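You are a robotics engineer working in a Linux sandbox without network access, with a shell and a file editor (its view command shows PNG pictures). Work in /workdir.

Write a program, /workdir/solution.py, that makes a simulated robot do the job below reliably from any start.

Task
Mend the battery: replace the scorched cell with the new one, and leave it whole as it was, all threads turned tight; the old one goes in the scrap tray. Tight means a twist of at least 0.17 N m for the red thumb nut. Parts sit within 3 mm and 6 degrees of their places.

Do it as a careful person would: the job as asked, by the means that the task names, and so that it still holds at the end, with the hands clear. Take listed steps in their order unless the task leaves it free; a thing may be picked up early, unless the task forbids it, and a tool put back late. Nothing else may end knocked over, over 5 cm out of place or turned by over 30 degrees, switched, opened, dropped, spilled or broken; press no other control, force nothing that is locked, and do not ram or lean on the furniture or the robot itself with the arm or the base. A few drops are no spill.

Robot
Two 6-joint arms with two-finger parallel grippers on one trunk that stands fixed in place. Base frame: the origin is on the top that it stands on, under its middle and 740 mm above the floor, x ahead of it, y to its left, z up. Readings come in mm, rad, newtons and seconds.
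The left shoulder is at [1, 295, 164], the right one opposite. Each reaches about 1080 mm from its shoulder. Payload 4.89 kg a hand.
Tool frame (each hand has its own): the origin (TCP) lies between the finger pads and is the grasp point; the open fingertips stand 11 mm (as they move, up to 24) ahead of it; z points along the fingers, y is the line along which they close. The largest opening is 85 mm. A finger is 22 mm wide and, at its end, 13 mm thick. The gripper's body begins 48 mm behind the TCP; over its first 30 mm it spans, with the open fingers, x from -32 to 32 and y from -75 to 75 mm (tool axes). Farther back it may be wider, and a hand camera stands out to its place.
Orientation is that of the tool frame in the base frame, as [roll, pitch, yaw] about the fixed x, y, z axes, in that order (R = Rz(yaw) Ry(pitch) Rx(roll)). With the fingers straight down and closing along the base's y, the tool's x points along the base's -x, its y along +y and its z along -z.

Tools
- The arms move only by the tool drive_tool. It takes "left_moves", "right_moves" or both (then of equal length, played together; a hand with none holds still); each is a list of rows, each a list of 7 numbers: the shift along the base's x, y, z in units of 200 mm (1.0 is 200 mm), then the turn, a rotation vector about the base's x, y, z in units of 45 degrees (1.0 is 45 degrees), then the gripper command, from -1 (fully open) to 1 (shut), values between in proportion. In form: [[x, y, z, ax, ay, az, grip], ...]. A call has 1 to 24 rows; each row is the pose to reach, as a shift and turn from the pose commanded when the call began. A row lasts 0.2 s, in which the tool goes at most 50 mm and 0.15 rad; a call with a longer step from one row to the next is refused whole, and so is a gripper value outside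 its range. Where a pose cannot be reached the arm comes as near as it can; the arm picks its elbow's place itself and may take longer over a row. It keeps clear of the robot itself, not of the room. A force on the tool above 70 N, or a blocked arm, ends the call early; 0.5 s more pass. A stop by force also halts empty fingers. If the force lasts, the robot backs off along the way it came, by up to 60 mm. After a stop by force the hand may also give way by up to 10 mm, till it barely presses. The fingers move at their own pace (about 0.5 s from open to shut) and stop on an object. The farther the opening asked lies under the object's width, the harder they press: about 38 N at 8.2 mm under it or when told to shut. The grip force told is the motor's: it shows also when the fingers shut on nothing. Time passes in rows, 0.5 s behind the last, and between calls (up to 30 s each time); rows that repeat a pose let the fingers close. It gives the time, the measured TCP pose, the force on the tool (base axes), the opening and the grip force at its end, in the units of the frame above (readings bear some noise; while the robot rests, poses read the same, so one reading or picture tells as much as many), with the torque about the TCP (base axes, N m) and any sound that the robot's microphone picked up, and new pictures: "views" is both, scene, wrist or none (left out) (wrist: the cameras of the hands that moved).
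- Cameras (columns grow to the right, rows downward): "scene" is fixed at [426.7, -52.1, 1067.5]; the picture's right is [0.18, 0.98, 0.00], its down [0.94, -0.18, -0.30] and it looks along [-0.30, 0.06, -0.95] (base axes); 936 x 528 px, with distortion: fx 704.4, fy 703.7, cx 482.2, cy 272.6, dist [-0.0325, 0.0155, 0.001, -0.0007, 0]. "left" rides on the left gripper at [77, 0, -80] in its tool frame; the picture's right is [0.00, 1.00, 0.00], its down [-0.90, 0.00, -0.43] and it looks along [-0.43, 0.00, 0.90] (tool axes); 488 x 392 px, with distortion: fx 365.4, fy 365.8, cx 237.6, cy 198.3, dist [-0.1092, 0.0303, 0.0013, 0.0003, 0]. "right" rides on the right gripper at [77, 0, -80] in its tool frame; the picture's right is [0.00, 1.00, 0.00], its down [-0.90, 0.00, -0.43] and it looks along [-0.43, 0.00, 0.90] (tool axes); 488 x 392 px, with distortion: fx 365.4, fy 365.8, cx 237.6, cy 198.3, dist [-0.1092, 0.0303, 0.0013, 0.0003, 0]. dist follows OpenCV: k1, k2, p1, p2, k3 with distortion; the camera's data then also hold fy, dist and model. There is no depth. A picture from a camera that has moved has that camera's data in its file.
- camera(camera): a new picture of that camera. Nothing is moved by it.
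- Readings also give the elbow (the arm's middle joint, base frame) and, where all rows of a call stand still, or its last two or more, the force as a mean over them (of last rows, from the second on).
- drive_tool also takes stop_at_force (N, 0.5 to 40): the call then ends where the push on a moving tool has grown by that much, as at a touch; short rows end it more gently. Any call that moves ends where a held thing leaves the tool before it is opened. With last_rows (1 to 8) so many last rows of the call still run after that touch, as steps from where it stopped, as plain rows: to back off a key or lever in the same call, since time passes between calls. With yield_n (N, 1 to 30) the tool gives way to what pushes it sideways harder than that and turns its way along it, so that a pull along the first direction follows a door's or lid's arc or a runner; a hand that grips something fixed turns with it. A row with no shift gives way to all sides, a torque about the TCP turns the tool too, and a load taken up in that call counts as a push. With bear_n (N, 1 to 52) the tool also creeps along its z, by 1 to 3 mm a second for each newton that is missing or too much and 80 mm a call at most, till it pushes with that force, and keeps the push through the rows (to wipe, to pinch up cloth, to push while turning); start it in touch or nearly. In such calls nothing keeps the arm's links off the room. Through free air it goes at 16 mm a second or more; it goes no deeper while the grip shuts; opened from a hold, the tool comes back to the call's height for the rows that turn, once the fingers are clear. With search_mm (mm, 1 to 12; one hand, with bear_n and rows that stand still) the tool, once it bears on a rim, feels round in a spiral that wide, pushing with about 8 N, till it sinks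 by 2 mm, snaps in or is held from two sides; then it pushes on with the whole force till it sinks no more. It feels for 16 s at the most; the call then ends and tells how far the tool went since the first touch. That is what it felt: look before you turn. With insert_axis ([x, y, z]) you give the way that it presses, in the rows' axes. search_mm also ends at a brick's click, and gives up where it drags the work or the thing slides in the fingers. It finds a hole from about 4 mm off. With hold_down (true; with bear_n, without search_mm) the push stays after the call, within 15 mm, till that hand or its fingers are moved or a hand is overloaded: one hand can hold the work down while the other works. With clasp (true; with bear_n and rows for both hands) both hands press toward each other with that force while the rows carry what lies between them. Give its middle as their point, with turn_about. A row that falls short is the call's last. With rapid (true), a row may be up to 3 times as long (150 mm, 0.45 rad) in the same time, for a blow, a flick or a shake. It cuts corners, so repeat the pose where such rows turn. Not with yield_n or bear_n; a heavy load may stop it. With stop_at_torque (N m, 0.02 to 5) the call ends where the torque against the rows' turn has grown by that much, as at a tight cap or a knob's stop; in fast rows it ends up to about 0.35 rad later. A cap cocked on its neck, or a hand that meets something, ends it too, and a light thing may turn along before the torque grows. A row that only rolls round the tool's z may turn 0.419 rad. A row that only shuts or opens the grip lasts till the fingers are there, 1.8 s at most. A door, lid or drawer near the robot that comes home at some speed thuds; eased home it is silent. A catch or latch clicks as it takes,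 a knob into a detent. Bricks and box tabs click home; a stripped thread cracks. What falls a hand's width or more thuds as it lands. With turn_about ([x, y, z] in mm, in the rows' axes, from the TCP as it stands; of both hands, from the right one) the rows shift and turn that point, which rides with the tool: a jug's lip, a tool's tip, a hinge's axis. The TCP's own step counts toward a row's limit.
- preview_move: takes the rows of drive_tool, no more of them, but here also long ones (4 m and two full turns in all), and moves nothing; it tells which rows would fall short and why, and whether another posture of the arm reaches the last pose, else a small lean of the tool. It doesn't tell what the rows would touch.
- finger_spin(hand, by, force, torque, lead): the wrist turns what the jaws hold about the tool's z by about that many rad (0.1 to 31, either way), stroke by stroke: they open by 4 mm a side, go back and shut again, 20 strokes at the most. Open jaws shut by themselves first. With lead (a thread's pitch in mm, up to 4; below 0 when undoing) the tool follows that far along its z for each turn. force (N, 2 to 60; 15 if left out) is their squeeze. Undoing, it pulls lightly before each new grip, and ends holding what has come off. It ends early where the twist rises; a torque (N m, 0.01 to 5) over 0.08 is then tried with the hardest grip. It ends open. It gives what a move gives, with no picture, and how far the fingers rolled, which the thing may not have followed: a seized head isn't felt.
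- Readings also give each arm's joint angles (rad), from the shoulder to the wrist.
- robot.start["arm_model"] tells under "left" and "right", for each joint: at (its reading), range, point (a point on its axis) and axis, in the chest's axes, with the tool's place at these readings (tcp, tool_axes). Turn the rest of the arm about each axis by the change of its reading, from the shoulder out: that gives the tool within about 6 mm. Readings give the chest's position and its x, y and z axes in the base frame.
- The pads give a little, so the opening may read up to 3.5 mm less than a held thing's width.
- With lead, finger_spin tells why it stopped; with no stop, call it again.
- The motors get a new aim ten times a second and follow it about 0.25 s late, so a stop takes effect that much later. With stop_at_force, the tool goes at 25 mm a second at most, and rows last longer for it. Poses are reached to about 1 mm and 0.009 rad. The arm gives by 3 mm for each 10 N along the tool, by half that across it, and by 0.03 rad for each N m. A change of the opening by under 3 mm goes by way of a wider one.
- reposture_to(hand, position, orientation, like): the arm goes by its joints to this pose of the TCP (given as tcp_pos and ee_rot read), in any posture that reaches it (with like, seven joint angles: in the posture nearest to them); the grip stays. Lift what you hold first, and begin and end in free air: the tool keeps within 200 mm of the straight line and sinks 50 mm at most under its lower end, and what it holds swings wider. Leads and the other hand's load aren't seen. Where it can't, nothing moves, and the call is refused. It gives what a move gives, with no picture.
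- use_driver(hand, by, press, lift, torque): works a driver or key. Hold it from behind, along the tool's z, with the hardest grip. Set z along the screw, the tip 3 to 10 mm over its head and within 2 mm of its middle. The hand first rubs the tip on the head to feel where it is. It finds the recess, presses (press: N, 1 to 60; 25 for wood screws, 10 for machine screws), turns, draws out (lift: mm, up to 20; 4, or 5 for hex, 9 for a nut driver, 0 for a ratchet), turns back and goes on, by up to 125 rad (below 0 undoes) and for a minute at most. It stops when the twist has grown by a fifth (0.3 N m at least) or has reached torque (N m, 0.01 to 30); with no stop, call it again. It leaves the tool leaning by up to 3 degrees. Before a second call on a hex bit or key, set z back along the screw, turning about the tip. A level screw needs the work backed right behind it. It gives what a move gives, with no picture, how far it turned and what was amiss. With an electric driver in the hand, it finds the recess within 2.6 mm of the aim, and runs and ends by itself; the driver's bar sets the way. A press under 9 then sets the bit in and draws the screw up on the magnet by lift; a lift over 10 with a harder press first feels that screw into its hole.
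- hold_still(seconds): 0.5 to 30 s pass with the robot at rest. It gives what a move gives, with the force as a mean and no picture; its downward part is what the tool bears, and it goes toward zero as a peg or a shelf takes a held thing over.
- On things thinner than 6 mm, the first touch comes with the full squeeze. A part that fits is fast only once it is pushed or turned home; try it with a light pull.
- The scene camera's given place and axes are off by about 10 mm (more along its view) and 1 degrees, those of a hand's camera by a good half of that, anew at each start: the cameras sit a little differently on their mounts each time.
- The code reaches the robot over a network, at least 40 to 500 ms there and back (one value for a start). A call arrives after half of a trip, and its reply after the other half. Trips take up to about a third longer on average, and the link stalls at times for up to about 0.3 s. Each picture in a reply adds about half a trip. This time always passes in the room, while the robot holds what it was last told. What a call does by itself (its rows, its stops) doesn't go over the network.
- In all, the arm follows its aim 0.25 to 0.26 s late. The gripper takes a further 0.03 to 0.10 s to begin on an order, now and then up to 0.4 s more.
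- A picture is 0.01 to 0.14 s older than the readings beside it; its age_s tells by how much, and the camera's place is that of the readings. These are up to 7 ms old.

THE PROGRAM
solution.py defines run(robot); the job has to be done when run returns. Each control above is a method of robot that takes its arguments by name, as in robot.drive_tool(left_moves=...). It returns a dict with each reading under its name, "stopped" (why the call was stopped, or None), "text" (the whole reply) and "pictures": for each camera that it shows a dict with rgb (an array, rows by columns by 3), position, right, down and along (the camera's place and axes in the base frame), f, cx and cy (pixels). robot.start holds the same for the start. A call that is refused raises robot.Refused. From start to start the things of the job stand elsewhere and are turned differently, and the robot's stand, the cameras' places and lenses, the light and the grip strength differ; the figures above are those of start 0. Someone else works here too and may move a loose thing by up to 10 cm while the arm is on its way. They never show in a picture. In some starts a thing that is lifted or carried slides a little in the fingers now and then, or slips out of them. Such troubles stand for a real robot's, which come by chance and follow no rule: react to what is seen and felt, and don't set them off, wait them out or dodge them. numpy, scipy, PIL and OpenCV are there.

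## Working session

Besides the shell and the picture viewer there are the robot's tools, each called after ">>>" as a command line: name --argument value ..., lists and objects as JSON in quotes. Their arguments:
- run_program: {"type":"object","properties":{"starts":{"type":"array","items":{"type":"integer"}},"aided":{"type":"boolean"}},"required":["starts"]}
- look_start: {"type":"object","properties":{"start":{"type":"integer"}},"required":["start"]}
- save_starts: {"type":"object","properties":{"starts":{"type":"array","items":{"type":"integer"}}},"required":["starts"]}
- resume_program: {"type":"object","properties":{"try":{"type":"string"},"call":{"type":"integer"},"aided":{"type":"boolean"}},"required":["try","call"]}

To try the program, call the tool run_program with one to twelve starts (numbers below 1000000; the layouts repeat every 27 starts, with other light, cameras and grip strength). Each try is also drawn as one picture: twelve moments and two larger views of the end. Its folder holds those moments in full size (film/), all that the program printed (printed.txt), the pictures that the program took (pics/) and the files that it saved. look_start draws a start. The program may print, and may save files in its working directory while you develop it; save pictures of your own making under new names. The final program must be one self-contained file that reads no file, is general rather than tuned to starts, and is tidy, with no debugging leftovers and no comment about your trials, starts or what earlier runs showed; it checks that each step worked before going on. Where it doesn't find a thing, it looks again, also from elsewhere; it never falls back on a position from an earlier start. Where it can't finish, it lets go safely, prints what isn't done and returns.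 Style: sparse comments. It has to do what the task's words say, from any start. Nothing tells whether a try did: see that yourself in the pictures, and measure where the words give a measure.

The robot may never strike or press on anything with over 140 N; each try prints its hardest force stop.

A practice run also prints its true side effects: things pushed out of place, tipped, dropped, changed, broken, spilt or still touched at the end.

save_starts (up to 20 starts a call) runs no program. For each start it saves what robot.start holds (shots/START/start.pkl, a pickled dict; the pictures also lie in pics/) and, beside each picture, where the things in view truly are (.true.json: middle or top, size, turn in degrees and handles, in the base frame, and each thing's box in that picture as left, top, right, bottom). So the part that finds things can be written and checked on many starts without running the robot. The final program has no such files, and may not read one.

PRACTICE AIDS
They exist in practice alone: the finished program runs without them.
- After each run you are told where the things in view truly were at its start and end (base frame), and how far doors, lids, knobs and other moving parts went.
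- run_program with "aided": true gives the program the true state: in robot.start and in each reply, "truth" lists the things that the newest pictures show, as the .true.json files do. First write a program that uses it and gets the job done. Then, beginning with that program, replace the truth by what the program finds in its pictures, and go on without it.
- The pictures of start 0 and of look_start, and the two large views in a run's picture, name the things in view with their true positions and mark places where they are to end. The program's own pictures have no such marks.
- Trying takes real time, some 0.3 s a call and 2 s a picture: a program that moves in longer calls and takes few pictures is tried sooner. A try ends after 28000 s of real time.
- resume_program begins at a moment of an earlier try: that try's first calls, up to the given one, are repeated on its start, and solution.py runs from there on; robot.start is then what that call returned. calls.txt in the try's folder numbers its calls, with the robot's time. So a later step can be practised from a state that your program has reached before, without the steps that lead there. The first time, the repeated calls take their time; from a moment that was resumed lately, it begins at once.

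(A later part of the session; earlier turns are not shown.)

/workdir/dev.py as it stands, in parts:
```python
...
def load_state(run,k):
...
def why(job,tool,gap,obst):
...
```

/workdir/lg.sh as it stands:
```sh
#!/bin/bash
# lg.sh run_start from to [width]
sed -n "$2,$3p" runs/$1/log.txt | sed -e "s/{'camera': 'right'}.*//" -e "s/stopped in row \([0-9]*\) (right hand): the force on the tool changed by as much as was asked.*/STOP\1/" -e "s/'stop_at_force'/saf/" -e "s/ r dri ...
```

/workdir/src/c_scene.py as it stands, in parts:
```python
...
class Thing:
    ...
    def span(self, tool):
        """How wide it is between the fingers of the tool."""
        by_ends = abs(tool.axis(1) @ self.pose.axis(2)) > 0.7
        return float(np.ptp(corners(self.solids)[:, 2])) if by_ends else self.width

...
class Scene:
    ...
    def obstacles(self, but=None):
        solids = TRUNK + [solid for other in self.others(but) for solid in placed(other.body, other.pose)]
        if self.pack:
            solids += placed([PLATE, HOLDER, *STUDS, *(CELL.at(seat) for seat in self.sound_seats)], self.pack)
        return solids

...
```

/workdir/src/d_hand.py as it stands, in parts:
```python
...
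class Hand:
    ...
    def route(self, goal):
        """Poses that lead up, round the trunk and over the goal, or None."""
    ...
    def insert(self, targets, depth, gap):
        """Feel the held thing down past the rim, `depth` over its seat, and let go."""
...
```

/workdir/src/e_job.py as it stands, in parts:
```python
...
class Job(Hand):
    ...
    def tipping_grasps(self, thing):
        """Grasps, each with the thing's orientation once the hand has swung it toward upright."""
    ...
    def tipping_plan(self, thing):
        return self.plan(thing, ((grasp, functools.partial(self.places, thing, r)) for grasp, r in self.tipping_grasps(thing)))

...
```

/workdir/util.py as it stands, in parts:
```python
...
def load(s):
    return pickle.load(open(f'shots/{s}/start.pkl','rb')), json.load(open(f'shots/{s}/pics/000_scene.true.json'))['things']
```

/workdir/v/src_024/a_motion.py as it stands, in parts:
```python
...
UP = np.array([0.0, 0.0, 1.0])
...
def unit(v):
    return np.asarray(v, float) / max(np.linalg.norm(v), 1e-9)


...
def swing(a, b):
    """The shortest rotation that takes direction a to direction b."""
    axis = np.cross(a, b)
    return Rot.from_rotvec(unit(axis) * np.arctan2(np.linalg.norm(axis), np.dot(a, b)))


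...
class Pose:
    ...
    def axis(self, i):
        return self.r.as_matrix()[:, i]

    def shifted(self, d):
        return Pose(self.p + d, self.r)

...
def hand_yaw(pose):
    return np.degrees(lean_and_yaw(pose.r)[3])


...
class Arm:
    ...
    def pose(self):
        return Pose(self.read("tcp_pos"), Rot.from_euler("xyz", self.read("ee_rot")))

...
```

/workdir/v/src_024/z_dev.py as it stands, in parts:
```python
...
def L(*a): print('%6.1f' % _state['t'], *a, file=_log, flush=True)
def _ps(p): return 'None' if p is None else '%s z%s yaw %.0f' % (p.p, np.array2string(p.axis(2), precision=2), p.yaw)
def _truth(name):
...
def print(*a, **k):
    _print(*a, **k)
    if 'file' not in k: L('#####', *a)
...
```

```bash
cd /workdir; ./lg.sh 027_start42 335 536 170 | grep -v "sight\|camer"
```

```text
 612.2 308 [129. -170.6 141.7] yaw -52 lean 0.2 gap 32.4 F [0.3 0.1 -0.5] Tz -0.02 
 614.9 309 [210.7 107.1 145.6] yaw -60 lean 0.2 gap 85.3 F [-0.3 0. -0.4] Tz 0.00 
 620.1 312 [211. 105.6 144.1] yaw -150 lean 0.2 gap 85.3 F [-0.4 -0.4 0.1] Tz 0.01 
 620.1 > locate (nut, True, [211. 105.5 12. ] z[-0.11 0.99 0. ] yaw 6, TRUE, [([129.0, -170.0, 98.0], 9.0, 0), ([211.0, 102.0, 12.0], 4.0, 90)])
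 642.0 326 [211. 104.2 142.6] yaw -84 lean 0.1 gap 40.7 F [-0.5 0.7 0. ] Tz 0.04 
 646.4 327 {saf: 5.0} [210.8 106.5 54.3] yaw -84 lean 0.1 gap 40.7 F [0.2 0.2 0.2] Tz 0.00 
 647.2 328 [211.1 105.2 54.4] yaw -83 lean 0.3 gap 40.7 F [-0.6 0.2 0.5] Tz -0.03 
 647.2 > refit (nut, [210.7 105.3 12. ] z[-0.07 1. 0. ] yaw 4, was, [211. 105.5 12. ] z[-0.11 0.99 0. ] yaw 6, tool-d, [0.2 0.4 0. ], TRUE, [([129.0, -170.0, 98.0], 9.0, 
 650.4 330 {saf: 4.5} [211.2 105.4 25.5] yaw -84 lean 0.2 gap 40.7 F [0.7 -0.1 0.9] Tz 0.01 
 651.5 331 [211.1 105.4 25.5] yaw -84 lean 0.2 gap 25.3 F [-0.1 -1.3 0.7] Tz 0.00 
 653.2 332 {saf: 8.0} [211.2 105.1 29. ] yaw -84 lean 0.2 gap 25.3 F [0.5 0.1 0. ] Tz 0.01 
 654.9 333 r hold_ {seconds: 1.0} [211.2 105.1 29. ] yaw -84 lean 0.2 gap 25.3 F [-0.2 0.1 -0.8] Tz 0.02 
 656.4 334 {saf: 4.5} [210.8 105.3 32.4] yaw -84 lean 0.2 gap 25.3 F [0.4 0. -0.2] Tz 0.05 
 659.5 337 [211. 105. 81.7] yaw -84 lean 0.2 gap 25.3 F [0.6 0.3 -0.5] Tz 0.02 
 661.1 338 [171. -3.7 81.7] yaw -84 lean 0.1 gap 24.3 F [-0.5 0.4 0.1] Tz 0.00 
 663.3 339 {saf: 5.0} [169.6 -5.3 48.2] yaw -84 lean 0.2 gap 24.3 F [0. 0.8 0.7] Tz 0.00 
 666.3 340 {saf: 3.0} [170.6 -5. 24.4] yaw -84 lean 0.2 gap 24.3 F [0.4 -0.5 0.5] Tz -0.01 STOP12
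 667.5 341 {saf: 3.0} [170.4 -5.2 24.5] yaw -84 lean 0.1 gap 24.3 F [0.2 -0.6 -0.5] Tz 0.00 STOP3
 668.6 342 [170.5 -5.2 24.5] yaw -84 lean 0.1 gap 39.0 F [0.9 -0.2 0.3] Tz 0.02 
 671.3 344 [168.9 -5.1 142.7] yaw -84 lean 0.1 gap 39.0 F [-0.1 0.1 -0.6] Tz -0.05 
 672.7 345 [171.5 -5.8 145. ] yaw -90 lean 0.1 gap 85.0 F [-0.8 0.6 0.1] Tz 0.02 
 677.6 348 [163.9 -5.6 144.5] yaw -180 lean 0.2 gap 85.0 F [-0.7 0.3 -0.1] Tz -0.01 
 677.6 > locate (nut, True, [164.7 -5.7 12. ] z[-0.08 1. 0. ] yaw 5, TRUE, [([129.0, -170.0, 98.0], 9.0, 0), ([165.0, -9.0, 13.0], 6.0, 90)])
 677.6 351 preview right hand would fall short: row 12 (row 12: joint 6 at its end (1 is at the shoulder); short by 4.0 mm and 0.017 rad; another posture of the arm reach
 682.3 354 [164.5 -4.5 148.8] yaw -180 lean 0.3 gap 85.0 F [-0.3 -0.2 -0.4] Tz 0.01 
 686.9 355 [163.6 2.4 148.6] yaw -85 lean 45.3 gap 40.1 F [0. -0.1 0. ] Tz -0.01 
 691.4 356 {saf: 5.0} [164.4 2.9 54.6] yaw -85 lean 45.3 gap 40.1 F [-0.1 0.7 0.3] Tz -0.02 
 692.3 357 [164.3 3. 55.7] yaw -85 lean 44.5 gap 40.1 F [1. 0.7 0.9] Tz 0.03 
 692.3 > refit (nut, [164.3 -5.8 12. ] z[-0.12 0.99 0. ] yaw 7, was, [164.7 -5.7 12. ] z[-0.08 1. 0. ] yaw 5, tool-d, [-0. 0.3 -0. ], TRUE, [([129.0, -170.0, 98.0], 9.0, 
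 695.4 359 {saf: 4.5} [163.6 2.8 26. ] yaw -85 lean 44.8 gap 40.1 F [0. -0.5 0.2] Tz 0.05 
 696.3 360 [163.5 2.8 26.1] yaw -85 lean 45.2 gap 40.1 F [0. -0.4 0.2] Tz -0.02 
 697.1 361 [164.1 2.5 26.6] yaw -85 lean 44.8 gap 40.1 F [0.5 -0.3 -0.1] Tz 0.00 
 698.4 362 [164.1 2.6 26.6] yaw -85 lean 44.9 gap 24.3 F [-0.5 0.6 -0.2] Tz -0.01 
 700.1 363 {saf: 8.0} [163.9 2.3 30.4] yaw -85 lean 44.9 gap 24.3 F [-0.7 -0.1 -0.4] Tz -0.01 
 701.8 364 r hold_ {seconds: 1.0} [163.9 2.3 30.3] yaw -85 lean 44.9 gap 24.3 F [-1. 0.6 0.1] Tz -0.02 
 703.3 365 {saf: 4.5} [164.9 1.9 34.4] yaw -85 lean 44.9 gap 24.3 F [-0.5 -0.1 -0.2] Tz -0.03 
 703.3 366 preview right hand would fall short: row 12 (row 12: joint 6 at its end (1 is at the shoulder); short by 5.0 mm and 0.017 rad; another posture of the arm reach
 703.3 367 preview right hand would fall short: row 16, 17, 18 (row 16: joint 6 at its end (1 is at the shoulder); short by 4.0 mm and 0.017 rad; another posture of the a
 703.3 368 preview right hand would fall short: row 16, 17, 18 (row 16: joint 6 at its end (1 is at the shoulder); short by 4.0 mm and 0.017 rad; another posture of the a
 707.4 371 [163.6 2.4 81.5] yaw -85 lean 44.9 gap 24.3 F [-0.6 -0.5 0.3] Tz -0.02 
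 708.3 372 [159.2 2.9 81.7] yaw -85 lean 45.2 gap 24.3 F [-0.1 0. 0.1] Tz -0.01 
 710.4 373 {saf: 5.0} [159.4 3.2 51.2] yaw -86 lean 44.9 gap 24.3 F [-0.4 1. -0.7] Tz 0.00 
 713.4 374 {saf: 3.0} [160.9 4.1 26.7] yaw -85 lean 44.9 gap 24.3 F [-0.1 0.4 1.1] Tz 0.01 STOP11
 714.5 375 {saf: 3.0} [160.8 4.1 26.7] yaw -85 lean 44.9 gap 24.3 F [-0.2 -0.4 1.2] Tz 0.00 STOP2
 715.5 376 [160.8 4.1 26.6] yaw -85 lean 45.3 gap 38.2 F [0.1 -0.2 0.5] Tz -0.02 
 718.2 378 [160. 3.8 144.5] yaw -85 lean 45.0 gap 38.2 F [-1.1 0.2 0.3] Tz 0.01 
 720.7 379 [161.8 -3.7 145.2] yaw -90 lean 0.2 gap 84.9 F [0.8 0.2 -0.6] Tz -0.02 
 725.7 382 [161.5 -4.2 144.6] yaw 0 lean 0.3 gap 84.9 F [-0.3 0. 0.4] Tz 0.01 
 725.7 > locate (nut, True, [161.7 -3.8 12. ] z[-0.11 0.99 0. ] yaw 6, TRUE, [([129.0, -170.0, 98.0], 9.0, 0), ([162.0, -7.0, 12.0], 6.0, 90)])
 730.7 387 [162.1 -3.4 149.1] yaw 0 lean 0.3 gap 84.9 F [-0.3 0.5 -0.1] Tz 0.02 
 735.2 388 [160.1 4.1 148.9] yaw -84 lean 45.0 gap 40.9 F [0. 0.3 -0.1] Tz -0.04 
 739.8 389 {saf: 5.0} [160.6 4. 55.9] yaw -84 lean 45.0 gap 40.9 F [0.4 -0.1 -1. ] Tz 0.01 
 740.7 390 [161.3 5.2 56.1] yaw -84 lean 45.3 gap 40.9 F [-0.2 0.3 -0.6] Tz -0.02 
 741.5 391 [160.7 4.2 54.8] yaw -84 lean 44.7 gap 40.9 F [1.1 -1. 0.2] Tz 0.01 
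 742.4 392 [160.7 4.1 55.9] yaw -84 lean 45.0 gap 40.9 F [0.6 -0.2 -0.2] Tz 0.01 
 742.4 > refit (nut, [161.6 -4.3 12. ] z[-0.11 0.99 0. ] yaw 6, was, [161.7 -3.8 12. ] z[-0.11 0.99 0. ] yaw 6, tool-d, [0.3 0.2 0.3], TRUE, [([129.0, -170.0, 98.0], 9.0,
 745.5 394 {saf: 4.5} [160.4 5. 26. ] yaw -84 lean 45.0 gap 40.9 F [0. -0.2 0.5] Tz -0.02 
 746.3 395 [161.1 4.2 26.8] yaw -84 lean 45.4 gap 40.9 F [-0.4 0.4 -0.2] Tz 0.03 
 747.2 396 [161.1 5.4 26. ] yaw -84 lean 45.0 gap 40.9 F [0.5 0. -0.2] Tz 0.02 
 748.1 397 [160.6 4.7 26.1] yaw -84 lean 45.0 gap 40.9 F [-0.8 -0.1 0. ] Tz -0.03 
 749.2 398 [160.6 4.8 26.2] yaw -84 lean 44.6 gap 23.6 F [0.3 0.2 -0.2] Tz 0.01 
 750.9 399 {saf: 8.0} [161.3 3.9 30.3] yaw -84 lean 44.7 gap 23.6 F [0.2 0.3 0.2] Tz 0.01 
 752.5 400 r hold_ {seconds: 1.0} [161.3 3.9 30.2] yaw -84 lean 44.6 gap 23.6 F [-0.4 -0.6 -0.6] Tz -0.01 
 754.0 401 {saf: 4.5} [160.5 4.5 34.7] yaw -84 lean 44.6 gap 23.6 F [0.2 -0.9 0.8] Tz -0.02 
 757.2 404 [160.5 4.1 89.5] yaw -84 lean 44.7 gap 23.6 F [0.8 -0.2 0.2] Tz 0.00 
 761.9 405 [164. 6.6 88.2] yaw -217 lean 43.7 gap 23.6 F [-0.8 -0.4 1. ] Tz -0.03 
 765.8 406 [165.6 8.7 89.9] yaw -293 lean 45.2 gap 23.6 F [-0.2 0.5 0.2] Tz 0.01 
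 768.4 407 {saf: 5.0} [167.7 8.1 48.9] yaw -293 lean 44.7 gap 23.6 F [-0.5 -0.4 -0.7] Tz 0.03 
 770.2 408 {saf: 3.0} [167.9 6.9 47.8] yaw -293 lean 44.8 gap 23.6 F [-0.3 0.1 -0.1] Tz 0.02 right hand out of reach, approached as far as the arm can: row 2 (row 2: join
 770.2 ##### Trouble: a pose was not reached.
 771.1 409 [167.8 6.9 47.8] yaw -293 lean 44.8 gap 23.6 F [0.5 -0.6 0.1] Tz -0.02 
 773.8 410 {saf: 5.0} [168.6 7.5 77. ] yaw -293 lean 44.8 gap 23.6 F [-0.5 0.2 0. ] Tz 0.02 
 776.5 413 [167.8 7.2 89.8] yaw -293 lean 44.7 gap 23.6 F [0.9 -0.1 0.6] Tz -0.02 
 781.1 414 [161.9 4.5 88. ] yaw -160 lean 43.5 gap 23.6 F [-0.5 0.6 0.6] Tz 0.01 
 784.2 415 [159.4 3.6 88.6] yaw -84 lean 45.4 gap 23.6 F [-0.7 -0.2 0.3] Tz -0.02 
 786.5 416 {saf: 5.0} [159.6 3.9 52.2] yaw -84 lean 44.7 gap 23.6 F [-0.6 0.1 0.9] Tz 0.03 
 789.6 417 {saf: 3.0} [160.2 3.1 26.3] yaw -84 lean 44.9 gap 23.6 F [-0.3 0.2 0.7] Tz -0.01 STOP12
 790.9 418 {saf: 3.0} [160.2 3.1 26.3] yaw -84 lean 45.0 gap 23.6 F [-0.3 -0.5 1.5] Tz -0.01 STOP3
 792.2 419 [159.4 3.1 26.1] yaw -84 lean 45.3 gap 85.2 F [-0.1 0. 0. ] Tz -0.01 
 795.1 421 [159.7 3.4 145.2] yaw -84 lean 45.0 gap 85.2 F [-0.8 0.3 -0.4] Tz 0.01 
 797.6 422 [160.5 -5.7 145.6] yaw -90 lean 0.5 gap 85.2 F [-0.1 0. -0.5] Tz 0.02 
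 802.6 425 [161.4 -6. 144.3] yaw -0 lean 0.3 gap 85.2 F [0.1 -0.6 -0.1] Tz 0.01 
 802.6 > locate (nut, True, [161.2 -5.8 12. ] z[-0.11 0.99 0. ] yaw 7, TRUE, [([129.0, -170.0, 98.0], 9.0, 0), ([162.0, -9.0, 12.0], 6.0, 90)])
 809.9 430 [161.5 -5.9 145.2] yaw -90 lean 0.2 gap 85.2 F [0. 0.4 0.6] Tz -0.01 
 809.9 > locate (nut, True, [161.4 -5.9 12. ] z[-0.11 0.99 0. ] yaw 6, TRUE, [([129.0, -170.0, 98.0], 9.0, 0), ([162.0, -9.0, 12.0], 6.0, 90)])
 816.6 435 [160.9 3. 144.7] yaw -84 lean 45.0 gap 40.9 F [0.2 -0.4 0. ] Tz -0.03 
 821.0 436 {saf: 5.0} [160.9 2.1 55. ] yaw -84 lean 45.0 gap 40.9 F [0. 0.1 -0.3] Tz 0.03 
 821.9 437 [159.7 2.6 56.3] yaw -84 lean 45.0 gap 40.9 F [-0.5 0.7 -0.5] Tz 0.00 
 822.7 438 [160.5 2.3 55. ] yaw -84 lean 45.0 gap 40.9 F [0.2 -0.2 -0.7] Tz 0.01 
 822.7 > refit (nut, [161.3 -6.1 12. ] z[-0.1 0.99 -0. ] yaw 6, was, [161.4 -5.9 12. ] z[-0.11 0.99 0. ] yaw 6, tool-d, [0.1 0.1 0.1], TRUE, [([129.0, -170.0, 98.0], 9.0,
 825.9 440 {saf: 4.5} [160.7 3. 27.5] yaw -84 lean 45.0 gap 40.9 F [0.1 -0.3 0.3] Tz -0.01 
 826.8 441 [160.7 3.2 26.4] yaw -84 lean 45.0 gap 40.9 F [-0.6 0.5 0. ] Tz 0.00 
 827.6 442 [160. 2. 26.2] yaw -84 lean 45.0 gap 40.9 F [-0.1 0.1 0.2] Tz 0.01 
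 828.5 443 [160. 2.1 26.2] yaw -84 lean 45.0 gap 40.9 F [-0.1 -0.6 -0.2] Tz -0.02 
 829.6 444 [160.1 2. 26.2] yaw -84 lean 45.0 gap 24.1 F [-0.6 -0.1 -0.2] Tz 0.02 
 831.3 445 {saf: 8.0} [160.5 2.5 29.6] yaw -84 lean 45.0 gap 24.1 F [0.2 -0.1 0.8] Tz -0.01 
 832.9 446 r hold_ {seconds: 1.0} [160.5 2.6 29.6] yaw -84 lean 45.0 gap 24.1 F [-0.4 0.3 -0.1] Tz 0.02 
 834.5 447 {saf: 4.5} [160.5 2.7 34. ] yaw -84 lean 45.0 gap 24.1 F [0.5 0.3 -0.7] Tz -0.01 
 837.6 450 [160.2 1.2 88.5] yaw -84 lean 45.2 gap 24.1 F [-0.2 0.4 1. ] Tz -0.02 
 842.3 451 [163.8 6.8 89.4] yaw -217 lean 43.6 gap 24.1 F [0.4 0.5 0.3] Tz -0.03 
 846.2 452 [166.2 8.1 89.3] yaw -293 lean 45.0 gap 24.1 F [-0.2 0.4 -0.2] Tz -0.01 
 848.8 453 {saf: 5.0} [166.8 8.9 49.7] yaw -293 lean 45.0 gap 24.1 F [0.1 -0.7 0.3] Tz 0.01 
 851.4 454 {saf: 3.0} [167.4 7.7 38. ] yaw -293 lean 45.0 gap 24.1 F [-0.4 -0.6 -0.5] Tz 0.00 right hand out of reach, approached as far as the arm can: row 6 (row 6: joi
 851.4 ##### Trouble: a pose was not reached.
 852.4 455 [167.4 7.7 38. ] yaw -293 lean 45.0 gap 24.1 F [0.7 0.1 -0.2] Tz -0.01 
 855.1 456 {saf: 5.0} [168.1 6.6 65.4] yaw -293 lean 45.0 gap 24.1 F [0.5 -0.5 0.4] Tz 0.00 
 857.4 459 [167.2 5.7 89.6] yaw -293 lean 45.0 gap 24.1 F [-0.3 -0.1 0.6] Tz 0.01 
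 862.2 460 [163.1 5.1 89.8] yaw -161 lean 43.5 gap 24.1 F [-0.2 -1.1 0.9] Tz -0.01 
 865.2 461 [159.1 3.7 88.9] yaw -84 lean 44.7 gap 24.1 F [-0.1 0.4 -0.4] Tz -0.01 
 867.5 462 {saf: 5.0} [158.3 3.8 50.7] yaw -84 lean 45.1 gap 24.1 F [1. 0.3 0.5] Tz -0.01 
 870.6 463 {saf: 3.0} [160.1 3.4 24.9] yaw -84 lean 45.1 gap 24.1 F [0. 0.6 0.1] Tz 0.02 STOP12
 871.8 464 {saf: 3.0} [159.3 3.8 24.8] yaw -84 lean 45.2 gap 24.1 F [-0.7 -0.1 1.6] Tz 0.02 STOP2
 873.1 465 [159.3 3.8 24.8] yaw -84 lean 45.2 gap 85.4 F [-0.3 0.7 0.1] Tz 0.03 
 875.9 467 [160.7 1.3 143.8] yaw -83 lean 45.1 gap 85.4 F [0. -0.4 1.1] Tz -0.04 
 878.3 468 [158.9 -2.5 145.7] yaw -90 lean 0.1 gap 85.4 F [-0.9 -0.5 0.5] Tz -0.02 
 883.2 471 [158.8 0.2 145.2] yaw -0 lean 0.2 gap 85.4 F [-0.3 -0.1 0. ] Tz 0.01 
 883.2 > locate (nut, True, [159.3 -0.3 12. ] z[-0.12 0.99 -0. ] yaw 7, TRUE, [([129.0, -170.0, 98.0], 9.0, 0), ([160.0, -4.0, 13.0], 6.0, 90)])
 891.3 476 [159.8 -0.1 145.2] yaw -90 lean 0.4 gap 85.4 F [0.7 -0.4 -0.7] Tz 0.00 
 891.3 > locate (nut, True, [159.5 -0.3 12. ] z[-0.13 0.99 0. ] yaw 7, TRUE, [([129.0, -170.0, 98.0], 9.0, 0), ([160.0, -4.0, 13.0], 6.0, 90)])
 897.2 481 [158.6 7.6 145.4] yaw -83 lean 44.9 gap 39.9 F [-0.1 0. -0.1] Tz 0.01 
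 901.6 482 {saf: 5.0} [157.9 7.4 53.7] yaw -83 lean 45.1 gap 39.9 F [0.2 1. -0.2] Tz 0.01 
 902.5 483 [157.6 8.6 55.9] yaw -83 lean 45.1 gap 39.9 F [-0.3 -0.3 -0.2] Tz 0.03 
 903.4 484 [158.5 8.2 55.7] yaw -83 lean 44.7 gap 39.9 F [-0.2 0.3 -1. ] Tz -0.01 
 903.4 > refit (nut, [159.5 -0.9 12. ] z[-0.12 0.99 0. ] yaw 7, was, [159.5 -0.3 12. ] z[-0.13 0.99 0. ] yaw 7, tool-d, [0.4 0. 0.4], TRUE, [([129.0, -170.0, 98.0], 9.0, 
 906.5 486 {saf: 4.5} [159.9 8.2 27.3] yaw -83 lean 45.2 gap 39.9 F [-0.6 0.1 0.2] Tz -0.03 
 907.4 487 [158.1 9.4 26.1] yaw -83 lean 45.2 gap 39.9 F [-0.1 0. 0.4] Tz 0.02 
 908.3 488 [158.5 8. 26.3] yaw -83 lean 44.5 gap 39.9 F [0.3 -0.7 0.4] Tz -0.02 
 909.4 489 [158.4 8. 26.3] yaw -83 lean 44.5 gap 24.1 F [0.6 0.4 -0.1] Tz -0.02 
 911.0 490 {saf: 8.0} [158. 7.5 29.6] yaw -83 lean 44.5 gap 24.1 F [0.3 0.5 -0.2] Tz 0.02 
 912.7 491 r hold_ {seconds: 1.0} [158.1 7.5 29.5] yaw -83 lean 44.5 gap 24.1 F [0.4 0. -0.1] Tz 0.03 
 914.2 492 {saf: 4.5} [157.8 7.1 34.4] yaw -83 lean 44.5 gap 24.1 F [0.5 -0.1 -0.5] Tz 0.04 
 917.2 495 [157.5 6.4 88.8] yaw -83 lean 44.5 gap 24.1 F [0.6 0.6 -0.1] Tz 0.02 
 921.9 496 [163.2 8.6 88.9] yaw -216 lean 43.3 gap 24.1 F [0.4 0.6 -0.3] Tz -0.02 
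 925.0 497 [165.1 7.6 89. ] yaw -292 lean 45.2 gap 24.1 F [0. 0.3 0.3] Tz -0.02 
 927.3 498 {saf: 5.0} [168.1 8.5 50.2] yaw -293 lean 45.0 gap 24.1 F [-0.5 -0.2 -0.6] Tz 0.01 
 930.3 499 {saf: 3.0} [164.6 8.8 24.7] yaw -292 lean 45.0 gap 24.1 F [-0.7 0.3 1.1] Tz -0.01 STOP11
 931.5 500 {saf: 3.0} [164.8 8.7 24.7] yaw -292 lean 45.0 gap 24.1 F [-0.3 1. 0.9] Tz -0.01 STOP2
 933.3 501 [163.6 8.6 24.7] yaw -292 lean 45.0 gap 38.5 F [-0.4 -0.1 0.4] Tz -0.01 
 936.1 503 [164.5 9.1 147.9] yaw -292 lean 44.9 gap 37.7 F [0.1 -0.2 -0.2] Tz -0.03 
 940.6 504 [159.2 -5.5 148.8] yaw -241 lean 0.1 gap 85.4 F [0.5 -0.5 0.4] Tz -0.01 
 945.8 507 [158.7 -4.3 144.8] yaw -150 lean 0.1 gap 85.4 F [0.1 0.6 0.4] Tz 0.01 
 945.8 > locate (nut, True, [159.3 -4.5 11. ]  yaw 0, TRUE, [([129.0, -170.0, 98.0], 9.0, 0), ([159.0, -4.0, 8.0], 142.0, 0)])
 951.8 511 [159.8 -4.3 142.8] yaw -90 lean 0.4 gap 40.8 F [-1.1 0.1 0.1] Tz -0.03 
 956.4 512 {saf: 5.0} [158.8 -5.1 46.3] yaw -90 lean 0.3 gap 40.8 F [0.1 0.5 0.1] Tz -0.01 
 957.3 513 [159.6 -4.6 45.1] yaw -90 lean 0.4 gap 40.8 F [0.7 0.1 -0.4] Tz -0.01 
 958.2 514 [159.4 -4.3 46.4] yaw -90 lean 0.4 gap 40.8 F [-0.1 0.3 0.3] Tz 0.02 
 958.2 > refit (nut, [159.4 -4.4 11. ]  yaw 0, was, [159.3 -4.5 11. ]  yaw 0, tool-d, [-0.1 -0.1 -0. ], TRUE, [([129.0, -170.0, 98.0], 9.0, 0), ([159.0, -4.0, 8.0], 142.0
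 960.8 516 {saf: 4.5} [159.7 -3.7 26.8] yaw -90 lean 0.3 gap 40.8 F [0.1 0. 0.1] Tz 0.00 
 961.7 517 [158.9 -4.7 26.1] yaw -90 lean 0.3 gap 40.8 F [0. -0.2 -0.5] Tz 0.01 
 962.8 518 [159.2 -4.5 26.6] yaw -90 lean 0.4 gap 24.7 F [0.1 -0.1 1.5] Tz 0.02 
 964.5 519 {saf: 8.0} [158.9 -5. 28.4] yaw -90 lean 0.4 gap 24.7 F [-0.3 0.3 -0.3] Tz 0.00 
 966.2 520 r hold_ {seconds: 1.0} [158.9 -4.9 28.4] yaw -90 lean 0.4 gap 24.7 F [-0.1 -0.3 0.3] Tz -0.02 
 967.8 521 {saf: 4.5} [158. -4.9 32.8] yaw -90 lean 0.4 gap 24.7 F [0.3 -0.9 0.3] Tz -0.02 
 969.8 523 [159. -4.9 144.9] yaw -90 lean 0.4 gap 24.7 F [-0.2 1. 0.7] Tz -0.02 
 971.8 524 [129.2 -90.4 143.7] yaw -52 lean 0.3 gap 24.7 F [0.1 0. 0.3] Tz 0.00 
 971.8 > carry_over (nut, SLIDE, [-0.3 0.3 -0.7], (179.0, 1))
 973.1 526 {saf: 5.0} [129.8 -89.7 150.6] yaw -52 lean 0.2 gap 24.7 F [-0.3 -0.3 0.6] Tz -0.03 
 975.2 527 {saf: 3.0} [130.1 -89.7 133.3] yaw -52 lean 0.2 gap 24.7 F [0.2 0.4 0.3] Tz 0.01 
 977.1 528 {saf: 3.0} [130.4 -90.3 127.2] yaw -52 lean 0.1 gap 24.7 F [-0.4 -0.2 -0.1] Tz -0.02 STOP6
 978.4 529 {saf: 3.0} [130.3 -90.3 127.1] yaw -52 lean 0.1 gap 24.7 F [0.1 0.5 0.5] Tz 0.01 STOP3
 981.2 530 {bear_n: 8, search_mm: 5} [130.4 -90.2 116. ] yaw -52 lean 0.1 gap 24.7 F [0.2 -0.8 0.7] Tz 0.01 stopped in row 2 (right hand): it sank and bears again, or is 
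 982.6 531 [130.4 -90.2 116. ] yaw -52 lean 0.1 gap 32.3 F [-0.6 0.1 0.2] Tz -0.01 
 982.6 ##### Done: screw the second nut tight.
```

```bash
cd /workdir; python3 -c "
import pickle
s=pickle.load(open('shots/0/start.pkl','rb'))
m=s['arm_model']['right']
for k in m: print(k, m[k])
"; grep -E "^ *[0-9.]+ (408|454|366|367|351) " runs/027_start42/log.txt | cut -c1-500; grep -h -o "joint [0-9] at its end" runs/02[367]*/log.txt | sort | uniq -c
```

```text
at [-0.40614, -0.07278, 0.0, 1.81549, 1.74323, 1.5708, -0.40631]
range [[-2.96706, 2.96706], [-1.65806, 1.95477], [0.0, 0.0], [0.03491, 2.86234], [-1.15192, 4.76475], [-2.96706, 2.96706], [-3.05433, 3.05433]]
point [[60.0, -420.0, 0.0], [114.5, -293.2, 0.0], [114.5, -293.2, 0.0], [34.4, -401.4, 423.9], [389.2, -554.0, 356.8], [439.4, -437.3, 356.8], [531.3, -476.8, 256.9]]
axis [[0.0, 0.0, 1.0], [0.3951, 0.9186, 0.0], [0.0, 0.0, 0.0], [0.3951, 0.9186, 0.0], [-0.3951, -0.9186, 0.0], [-0.9186, 0.3951, -0.0004], [0.0004, -0.0003, -1.0]]
slides [False, False, False, False, False, False, False]
tcp [531.3, -476.9, 114.8]
tool_axes [[-1.0, -0.0001, -0.0004], [-0.0001, 1.0, -0.0003], [0.0004, -0.0003, -1.0]]
 677.6 351 preview right hand would fall short: row 12 (row 12: joint 6 at its end (1 is at the shoulder); short by 4.0 mm and 0.017 rad; another posture of the arm reaches the last pose)
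 703.3 366 preview right hand would fall short: row 12 (row 12: joint 6 at its end (1 is at the shoulder); short by 5.0 mm and 0.017 rad; another posture of the arm reaches the last pose)
 703.3 367 preview right hand would fall short: row 16, 17, 18 (row 16: joint 6 at its end (1 is at the shoulder); short by 4.0 mm and 0.017 rad; another posture of the arm reaches the last pose)
 770.2 408 r drive {'stop_at_force': 3.0} [167.9   6.9  47.8] yaw -293 lean 44.8 gap 23.6 F [-0.3  0.1 -0.1] Tz 0.02  right hand out of reach, approached as far as the arm can: row 2 (row 2: joint 6 at its end (1 is at the shoulder); short by 3.0 mm and 0.017 rad)
 851.4 454 r drive {'stop_at_force': 3.0} [167.4   7.7  38. ] yaw -293 lean 45.0 gap 24.1 F [-0.4 -0.6 -0.5] Tz 0.00  right hand out of reach, approached as far as the arm can: row 6 (row 6: joint 6 at its end (1 is at the shoulder); short by 4.0 mm and 0.017 rad)
     29 joint 6 at its end
```

```bash
cd /workdir; cat > v/t1.py <<'E'
import sys; sys.path.insert(0,'/workdir')
from dev import *
for run,k,i,p,ax in (('027_start43',9,0,[229.6,19.5,12.7],[-.44,.42,.8]),('027_start46',10,1,[152.9,50.5,12.7],[-.6,-.04,.8]),('027_start47',10,1,[247.6,142.3,12.7],[.59,.12,.8])):
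    job=load_state(run,k); nut=job.scene.nuts[i]; nut.pose=Pose(p,swing(UP,unit(ax)))
    print(run,[(t.name,t.pose.p.round()) for t in job.scene.things if t.pose])
    obst=job.scene.obstacles(nut)
    for g,r in job.tipping_grasps(nut):
        print(' yaw %.0f'%hand_yaw(g), g.p, g.axis(2), [why(job,g.shifted(UP*h),nut.span(g)+9,obst) for h in (0,20,45)], bool(job.route(g)))
    pl=job.tipping_plan(nut); print('plan',pl and (pl[0].p,pl[1].p))
E
python3 v/t1.py; for s in 43 46 47; do tail -4 runs/027_start$s/log.txt | cut -c1-250; done
```

```text
027_start43 [('nut', array([230.,  20.,  13.])), ('nut', array([149.,  90.,  13.])), ('lid', array([131., -80.,  81.])), ('scrap tray', array([ 49., 181.,  15.])), ('stand', array([209., 100.,   0.])), ('scorched cell', array([ 50., 181.,  46.])), ('new cell', array([154., -32.,  44.]))]
 yaw -44 [226.83  22.15  27.96] [ 0.23 -0.22 -0.95] [{'5[131. -80.  81.]@[ 15.  79. -49.]': np.float64(-2.1), '16[130. -80.   3.]@[-11.  30.  20.]': np.float64(-0.8)}, {'5[131. -80.  81.]@[-15.  79. -38.]': np.float64(-2.4)}, {}] True
 yaw -224 [226.83  22.15  27.96] [ 0.23 -0.22 -0.95] [{'5[131. -80.  81.]@[-15. -79. -49.]': np.float64(-2.1), '16[130. -80.   3.]@[ 11. -30.  20.]': np.float64(-0.8)}, {'5[131. -80.  81.]@[ 15. -79. -38.]': np.float64(-2.4)}, {}] True
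 yaw -44 [228.3   20.74  27.07] [ 0.11 -0.1  -0.99] [{'5[131. -80.  81.]@[  5.  79. -49.]': np.float64(0.1), '16[130. -80.   3.]@[-11.  30.  23.]': np.float64(-2.5)}, {'5[131. -80.  81.]@[-15.  79. -38.]': np.float64(-1.3)}, {}] True
 yaw -224 [228.3   20.74  27.07] [ 0.11 -0.1  -0.99] [{'5[131. -80.  81.]@[ -5. -79. -49.]': np.float64(0.1), '16[130. -80.   3.]@[ 11. -30.  23.]': np.float64(-2.5)}, {'5[131. -80.  81.]@[ 15. -79. -38.]': np.float64(-1.3)}, {}] True
 yaw -44 [225.44  23.47  28.05] [ 0.35 -0.33 -0.88] [{'5[131. -80.  81.]@[ 15.  68. -49.]': np.float64(-1.9), '16[130. -80.   3.]@[-11.  30.  20.]': np.float64(0.1)}, {'5[131. -80.  81.]@[ -5.  79. -38.]': np.float64(-2.3)}, {}] True
 yaw -224 [225.44  23.47  28.05] [ 0.35 -0.33 -0.88] [{'5[131. -80.  81.]@[-15. -68. -49.]': np.float64(-1.9), '16[130. -80.   3.]@[ 11. -30.  20.]': np.float64(0.1)}, {'5[131. -80.  81.]@[  5. -79. -38.]': np.float64(-2.3)}, {}] True
plan None
027_start46 [('nut', array([ 130., -120.,  101.])), ('nut', array([153.,  50.,  13.])), ('lid', array([130., -80.,  81.])), ('scrap tray', array([ 82., 120.,  15.])), ('stand', array([210., 100.,   0.])), ('scorched cell', array([115.,  85.,  36.])), ('new cell', array([154., -32.,  45.]))]
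 yaw 4 [149.11  50.25  27.95] [ 0.32  0.02 -0.95] [{'5[130. -80.  81.]@[-15.  79. -60.]': np.float64(-2.7), '14[115.  85.  36.]@[-19. -37. -38.]': np.float64(-7.7), '15[154. -32.  45.]@[ 15.  79. -38.]': np.float64(-4.5), '16[130. -80.   3.]@[-11.  30.  20.]': np.float64(0.3)}, {'5[130. -80.  81.]@[ -5.  68. -38.]': np.float64(-2.4), '14[115.  85.  36.]@[-20. -37. -21.]': np.float64(-2.2)}, {}] True
 yaw -176 [149.11  50.25  27.95] [ 0.32  0.02 -0.95] [{'2[12.  0. 88.]@[  75.  -22. -104.]': np.float64(-4.6), '5[130. -80.  81.]@[ 15. -79. -60.]': np.float64(-2.7), '14[115.  85.  36.]@[ 19.  37. -38.]': np.float64(-7.7), '15[154. -32.  45.]@[-15. -79. -38.]': np.float64(-4.5), '16[130. -80.   3.]@[ 11. -30.  20.]': np.float64(0.3)}, {'2[12.  0. 88.]@[ 75. -22. -93.]': np.float64(-3.6), '5[130. -80.  81.]@[  5. -68. -38.]': np.float64(-2.4), '14[115.  85.  36.]@[ 19.  37. -21.]': np.float64(-2.2)}, {'2[12.  0. 88.]@[ 90. -18. -70.]': np.float64(-0.9)}] True
 yaw 4 [151.14  50.38  27.05] [ 0.15  0.01 -0.99] [{'5[130. -80.  81.]@[-15.  68. -60.]': np.float64(-0.3), '14[115.  85.  36.]@[-19. -37. -44.]': np.float64(-0.9), '15[154. -32.  45.]@[  5.  79. -38.]': np.float64(-5.0), '16[130. -80.   3.]@[-11.  30.  20.]': np.float64(0.2)}, {'5[130. -80.  81.]@[-15.  68. -38.]': np.float64(-2.4)}, {}] True
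 yaw -176 [151.14  50.38  27.05] [ 0.15  0.01 -0.99] [{'2[12.  0. 88.]@[ 104.  -18. -100.]': np.float64(-1.4), '5[130. -80.  81.]@[ 15. -68. -60.]': np.float64(-0.3), '14[115.  85.  36.]@[ 20.  37. -44.]': np.float64(-0.9), '15[154. -32.  45.]@[ -5. -79. -38.]': np.float64(-5.0), '16[130. -80.   3.]@[ 11. -30.  20.]': np.float64(0.2)}, {'2[12.  0. 88.]@[ 95. -18. -80.]': np.float64(-0.6), '5[130. -80.  81.]@[ 15. -68. -38.]': np.float64(-2.4)}, {}] True
 yaw 4 [147.19  50.12  28.05] [ 0.48  0.03 -0.88] [{'0[  0.   0. 450.]@[ -32.   32. -240.]': np.float64(-10.5), 'w0': np.float64(-26.6), '2[12.  0. 88.]@[ -57.   22. -115.]': np.float64(-4.8), '5[130. -80.  81.]@[  5.  79. -60.]': np.float64(-1.3), '14[115.  85.  36.]@[-20. -37. -27.]': np.float64(-8.5), '15[154. -32.  45.]@[ 15.  79. -38.]': np.float64(-2.0), '16[130. -80.   3.]@[-11.  30.  20.]': np.float64(0.4), '30[106. -32.  45.]@[-15.  79. -60.]': np.float64(-3.1)}, {'0[  0.   0. 450.]@[ -32.   32. -240.]': np.float64(-10.5), 'w0': np.float64(-26.6), '2[12.  0. 88.]@[ -57.   22. -104.]': np.float64(-3.7), '5[130. -80.  81.]@[ -5.  79. -38.]': np.float64(-1.3), '14[115.  85.  36.]@[-20. -37. -27.]': np.float64(-6.9)}, {'0[  0.   0. 450.]@[ -32.   32. -240.]': np.float64(-10.5), 'w0': np.float64(-26.6)}] False
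 yaw -176 [147.19  50.12  28.05] [ 0.48  0.03 -0.88] [{'0[  0.   0. 450.]@[  32.  -32. -240.]': np.float64(-10.5), 'w0': np.float64(-26.6), '1[ 0.  0. 30.]@[ 95. -18. -80.]': np.float64(-6.6), '2[12.  0. 88.]@[  75.  -22. -126.]': np.float64(-6.2), '5[130. -80.  81.]@[ -5. -79. -60.]': np.float64(-1.3), '14[115.  85.  36.]@[ 20.  37. -27.]': np.float64(-8.5), '15[154. -32.  45.]@[-15. -79. -38.]': np.float64(-2.0), '16[130. -80.   3.]@[ 11. -30.  20.]': np.float64(0.4), '30[106. -32.  45.]@[ 15. -79. -60.]': np.float64(-3.1)}, {'0[  0.   0. 450.]@[  32.  -32. -240.]': np.float64(-10.5), 'w0': np.float64(-26.6), '2[12.  0. 88.]@[  75.  -22. -104.]': np.float64(-5.5), '5[130. -80.  81.]@[  5. -79. -38.]': np.float64(-1.3), '14[115.  85.  36.]@[ 20.  37. -27.]': np.float64(-6.9)}, {'0[  0.   0. 450.]@[  32.  -32. -240.]': np.float64(-10.5), 'w0': np.float64(-26.6), '2[12.  0. 88.]@[ 75. -22. -82.]': np.float64(-4.8)}] False
plan None
027_start47 [('nut', array([130., -70., 101.])), ('nut', array([248., 142.,  13.])), ('lid', array([130., -31.,  81.])), ('scrap tray', array([127., 175.,  15.])), ('stand', array([210., 150.,   0.])), ('scorched cell', array([127., 175.,  36.])), ('new cell', array([154.,  18.,  45.]))]
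 yaw -169 [251.33 143.06  27.94] [-0.31 -0.06 -0.95] [{'12[210. 150.   2.]@[-0. 30. 23.]': np.float64(0.9), '13[210. 150.  14.]@[11. 17. 23.]': np.float64(0.9)}, {}, {}] True
 yaw 11 [251.33 143.06  27.94] [-0.31 -0.06 -0.95] [{'12[210. 150.   2.]@[ -0. -30.  23.]': np.float64(0.9), '13[210. 150.  14.]@[-11. -17.  23.]': np.float64(0.9)}, {}, {}] True
 yaw -169 [249.33 142.65  27.05] [-0.14 -0.03 -0.99] [{'12[210. 150.   2.]@[ 3. 27. 23.]': np.float64(-0.5)}, {}, {}] True
 yaw 11 [249.33 142.65  27.05] [-0.14 -0.03 -0.99] [{'12[210. 150.   2.]@[ -3. -30.  23.]': np.float64(-0.5)}, {}, {}] True
 yaw -169 [253.21 143.44  28.04] [-0.47 -0.1  -0.88] [{'13[210. 150.  14.]@[11. 17. 23.]': np.float64(-0.1)}, {}, {}] True
 yaw 11 [253.21 143.44  28.04] [-0.47 -0.1  -0.88] [{'13[210. 150.  14.]@[-11. -17.  23.]': np.float64(-0.1)}, {}, {}] True
plan None
 670.7 352 r drive  [230.   19.  144.1] yaw -150 lean 0.1 gap 85.3 F [0.1 0.1 0.1] Tz 0.00 
 670.7 353 r camer {'camera': 'right'} [230.   19.  144.1] yaw -150 lean 0.1 gap 85.3 F [0.1 0.1 0.1] Tz 0.00 
 670.7    > sight ('nut', ('0.95', '[230.   19.6  11. ] z[0. 0. 1.] yaw 30'))
 670.7    > locate ('nut', True, '[229.6  19.5  12.7] z[-0.44  0.42  0.8 ] yaw 71', 'TRUE', [([231.0, 18.0, 10.0], -150.0, 37), ([150.0, 89.0, 10.0], 56.0, 37)])
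 937.0 483 r drive  [153.4  51.7 145.1] yaw -90 lean 0.1 gap 85.2 F [ 0.9 -0.1  0.2] Tz 0.03 
 937.0 484 r camer {'camera': 'right'} [153.4  51.7 145.1] yaw -90 lean 0.1 gap 85.2 F [ 0.9 -0.1  0.2] Tz 0.03 
 937.0    > sight ('nut', ('0.95', '[153.   50.6  12.7] z[-0.6  -0.04  0.8 ] yaw -177'))
 937.0    > locate ('nut', True, '[152.9  50.5  12.7] z[-0.6  -0.04  0.8 ] yaw 4', 'TRUE', [([130.0, -121.0, 98.0], 172.0, 0), ([155.0, 51.0, 10.0], 156.0, 37)])
 738.2 369 r drive  [248.  142.7 146.4] yaw -150 lean 0.3 gap 84.9 F [-1.2  0.1  0.4] Tz 0.03 
 738.2 370 r camer {'camera': 'right'} [248.  142.7 146.4] yaw -150 lean 0.3 gap 84.9 F [-1.2  0.1  0.4] Tz 0.03 
 738.2    > sight ('nut', ('0.94', '[246.9 142.1  12.7] z[-0.37  0.48  0.8 ] yaw 128'))
 738.2    > locate ('nut', True, '[247.6 142.3  12.7] z[0.59 0.12 0.8 ] yaw 12', 'TRUE', [([129.0, -69.0, 98.0], 113.0, 0), ([246.0, 142.0, 10.0], -155.0, 23)])
```

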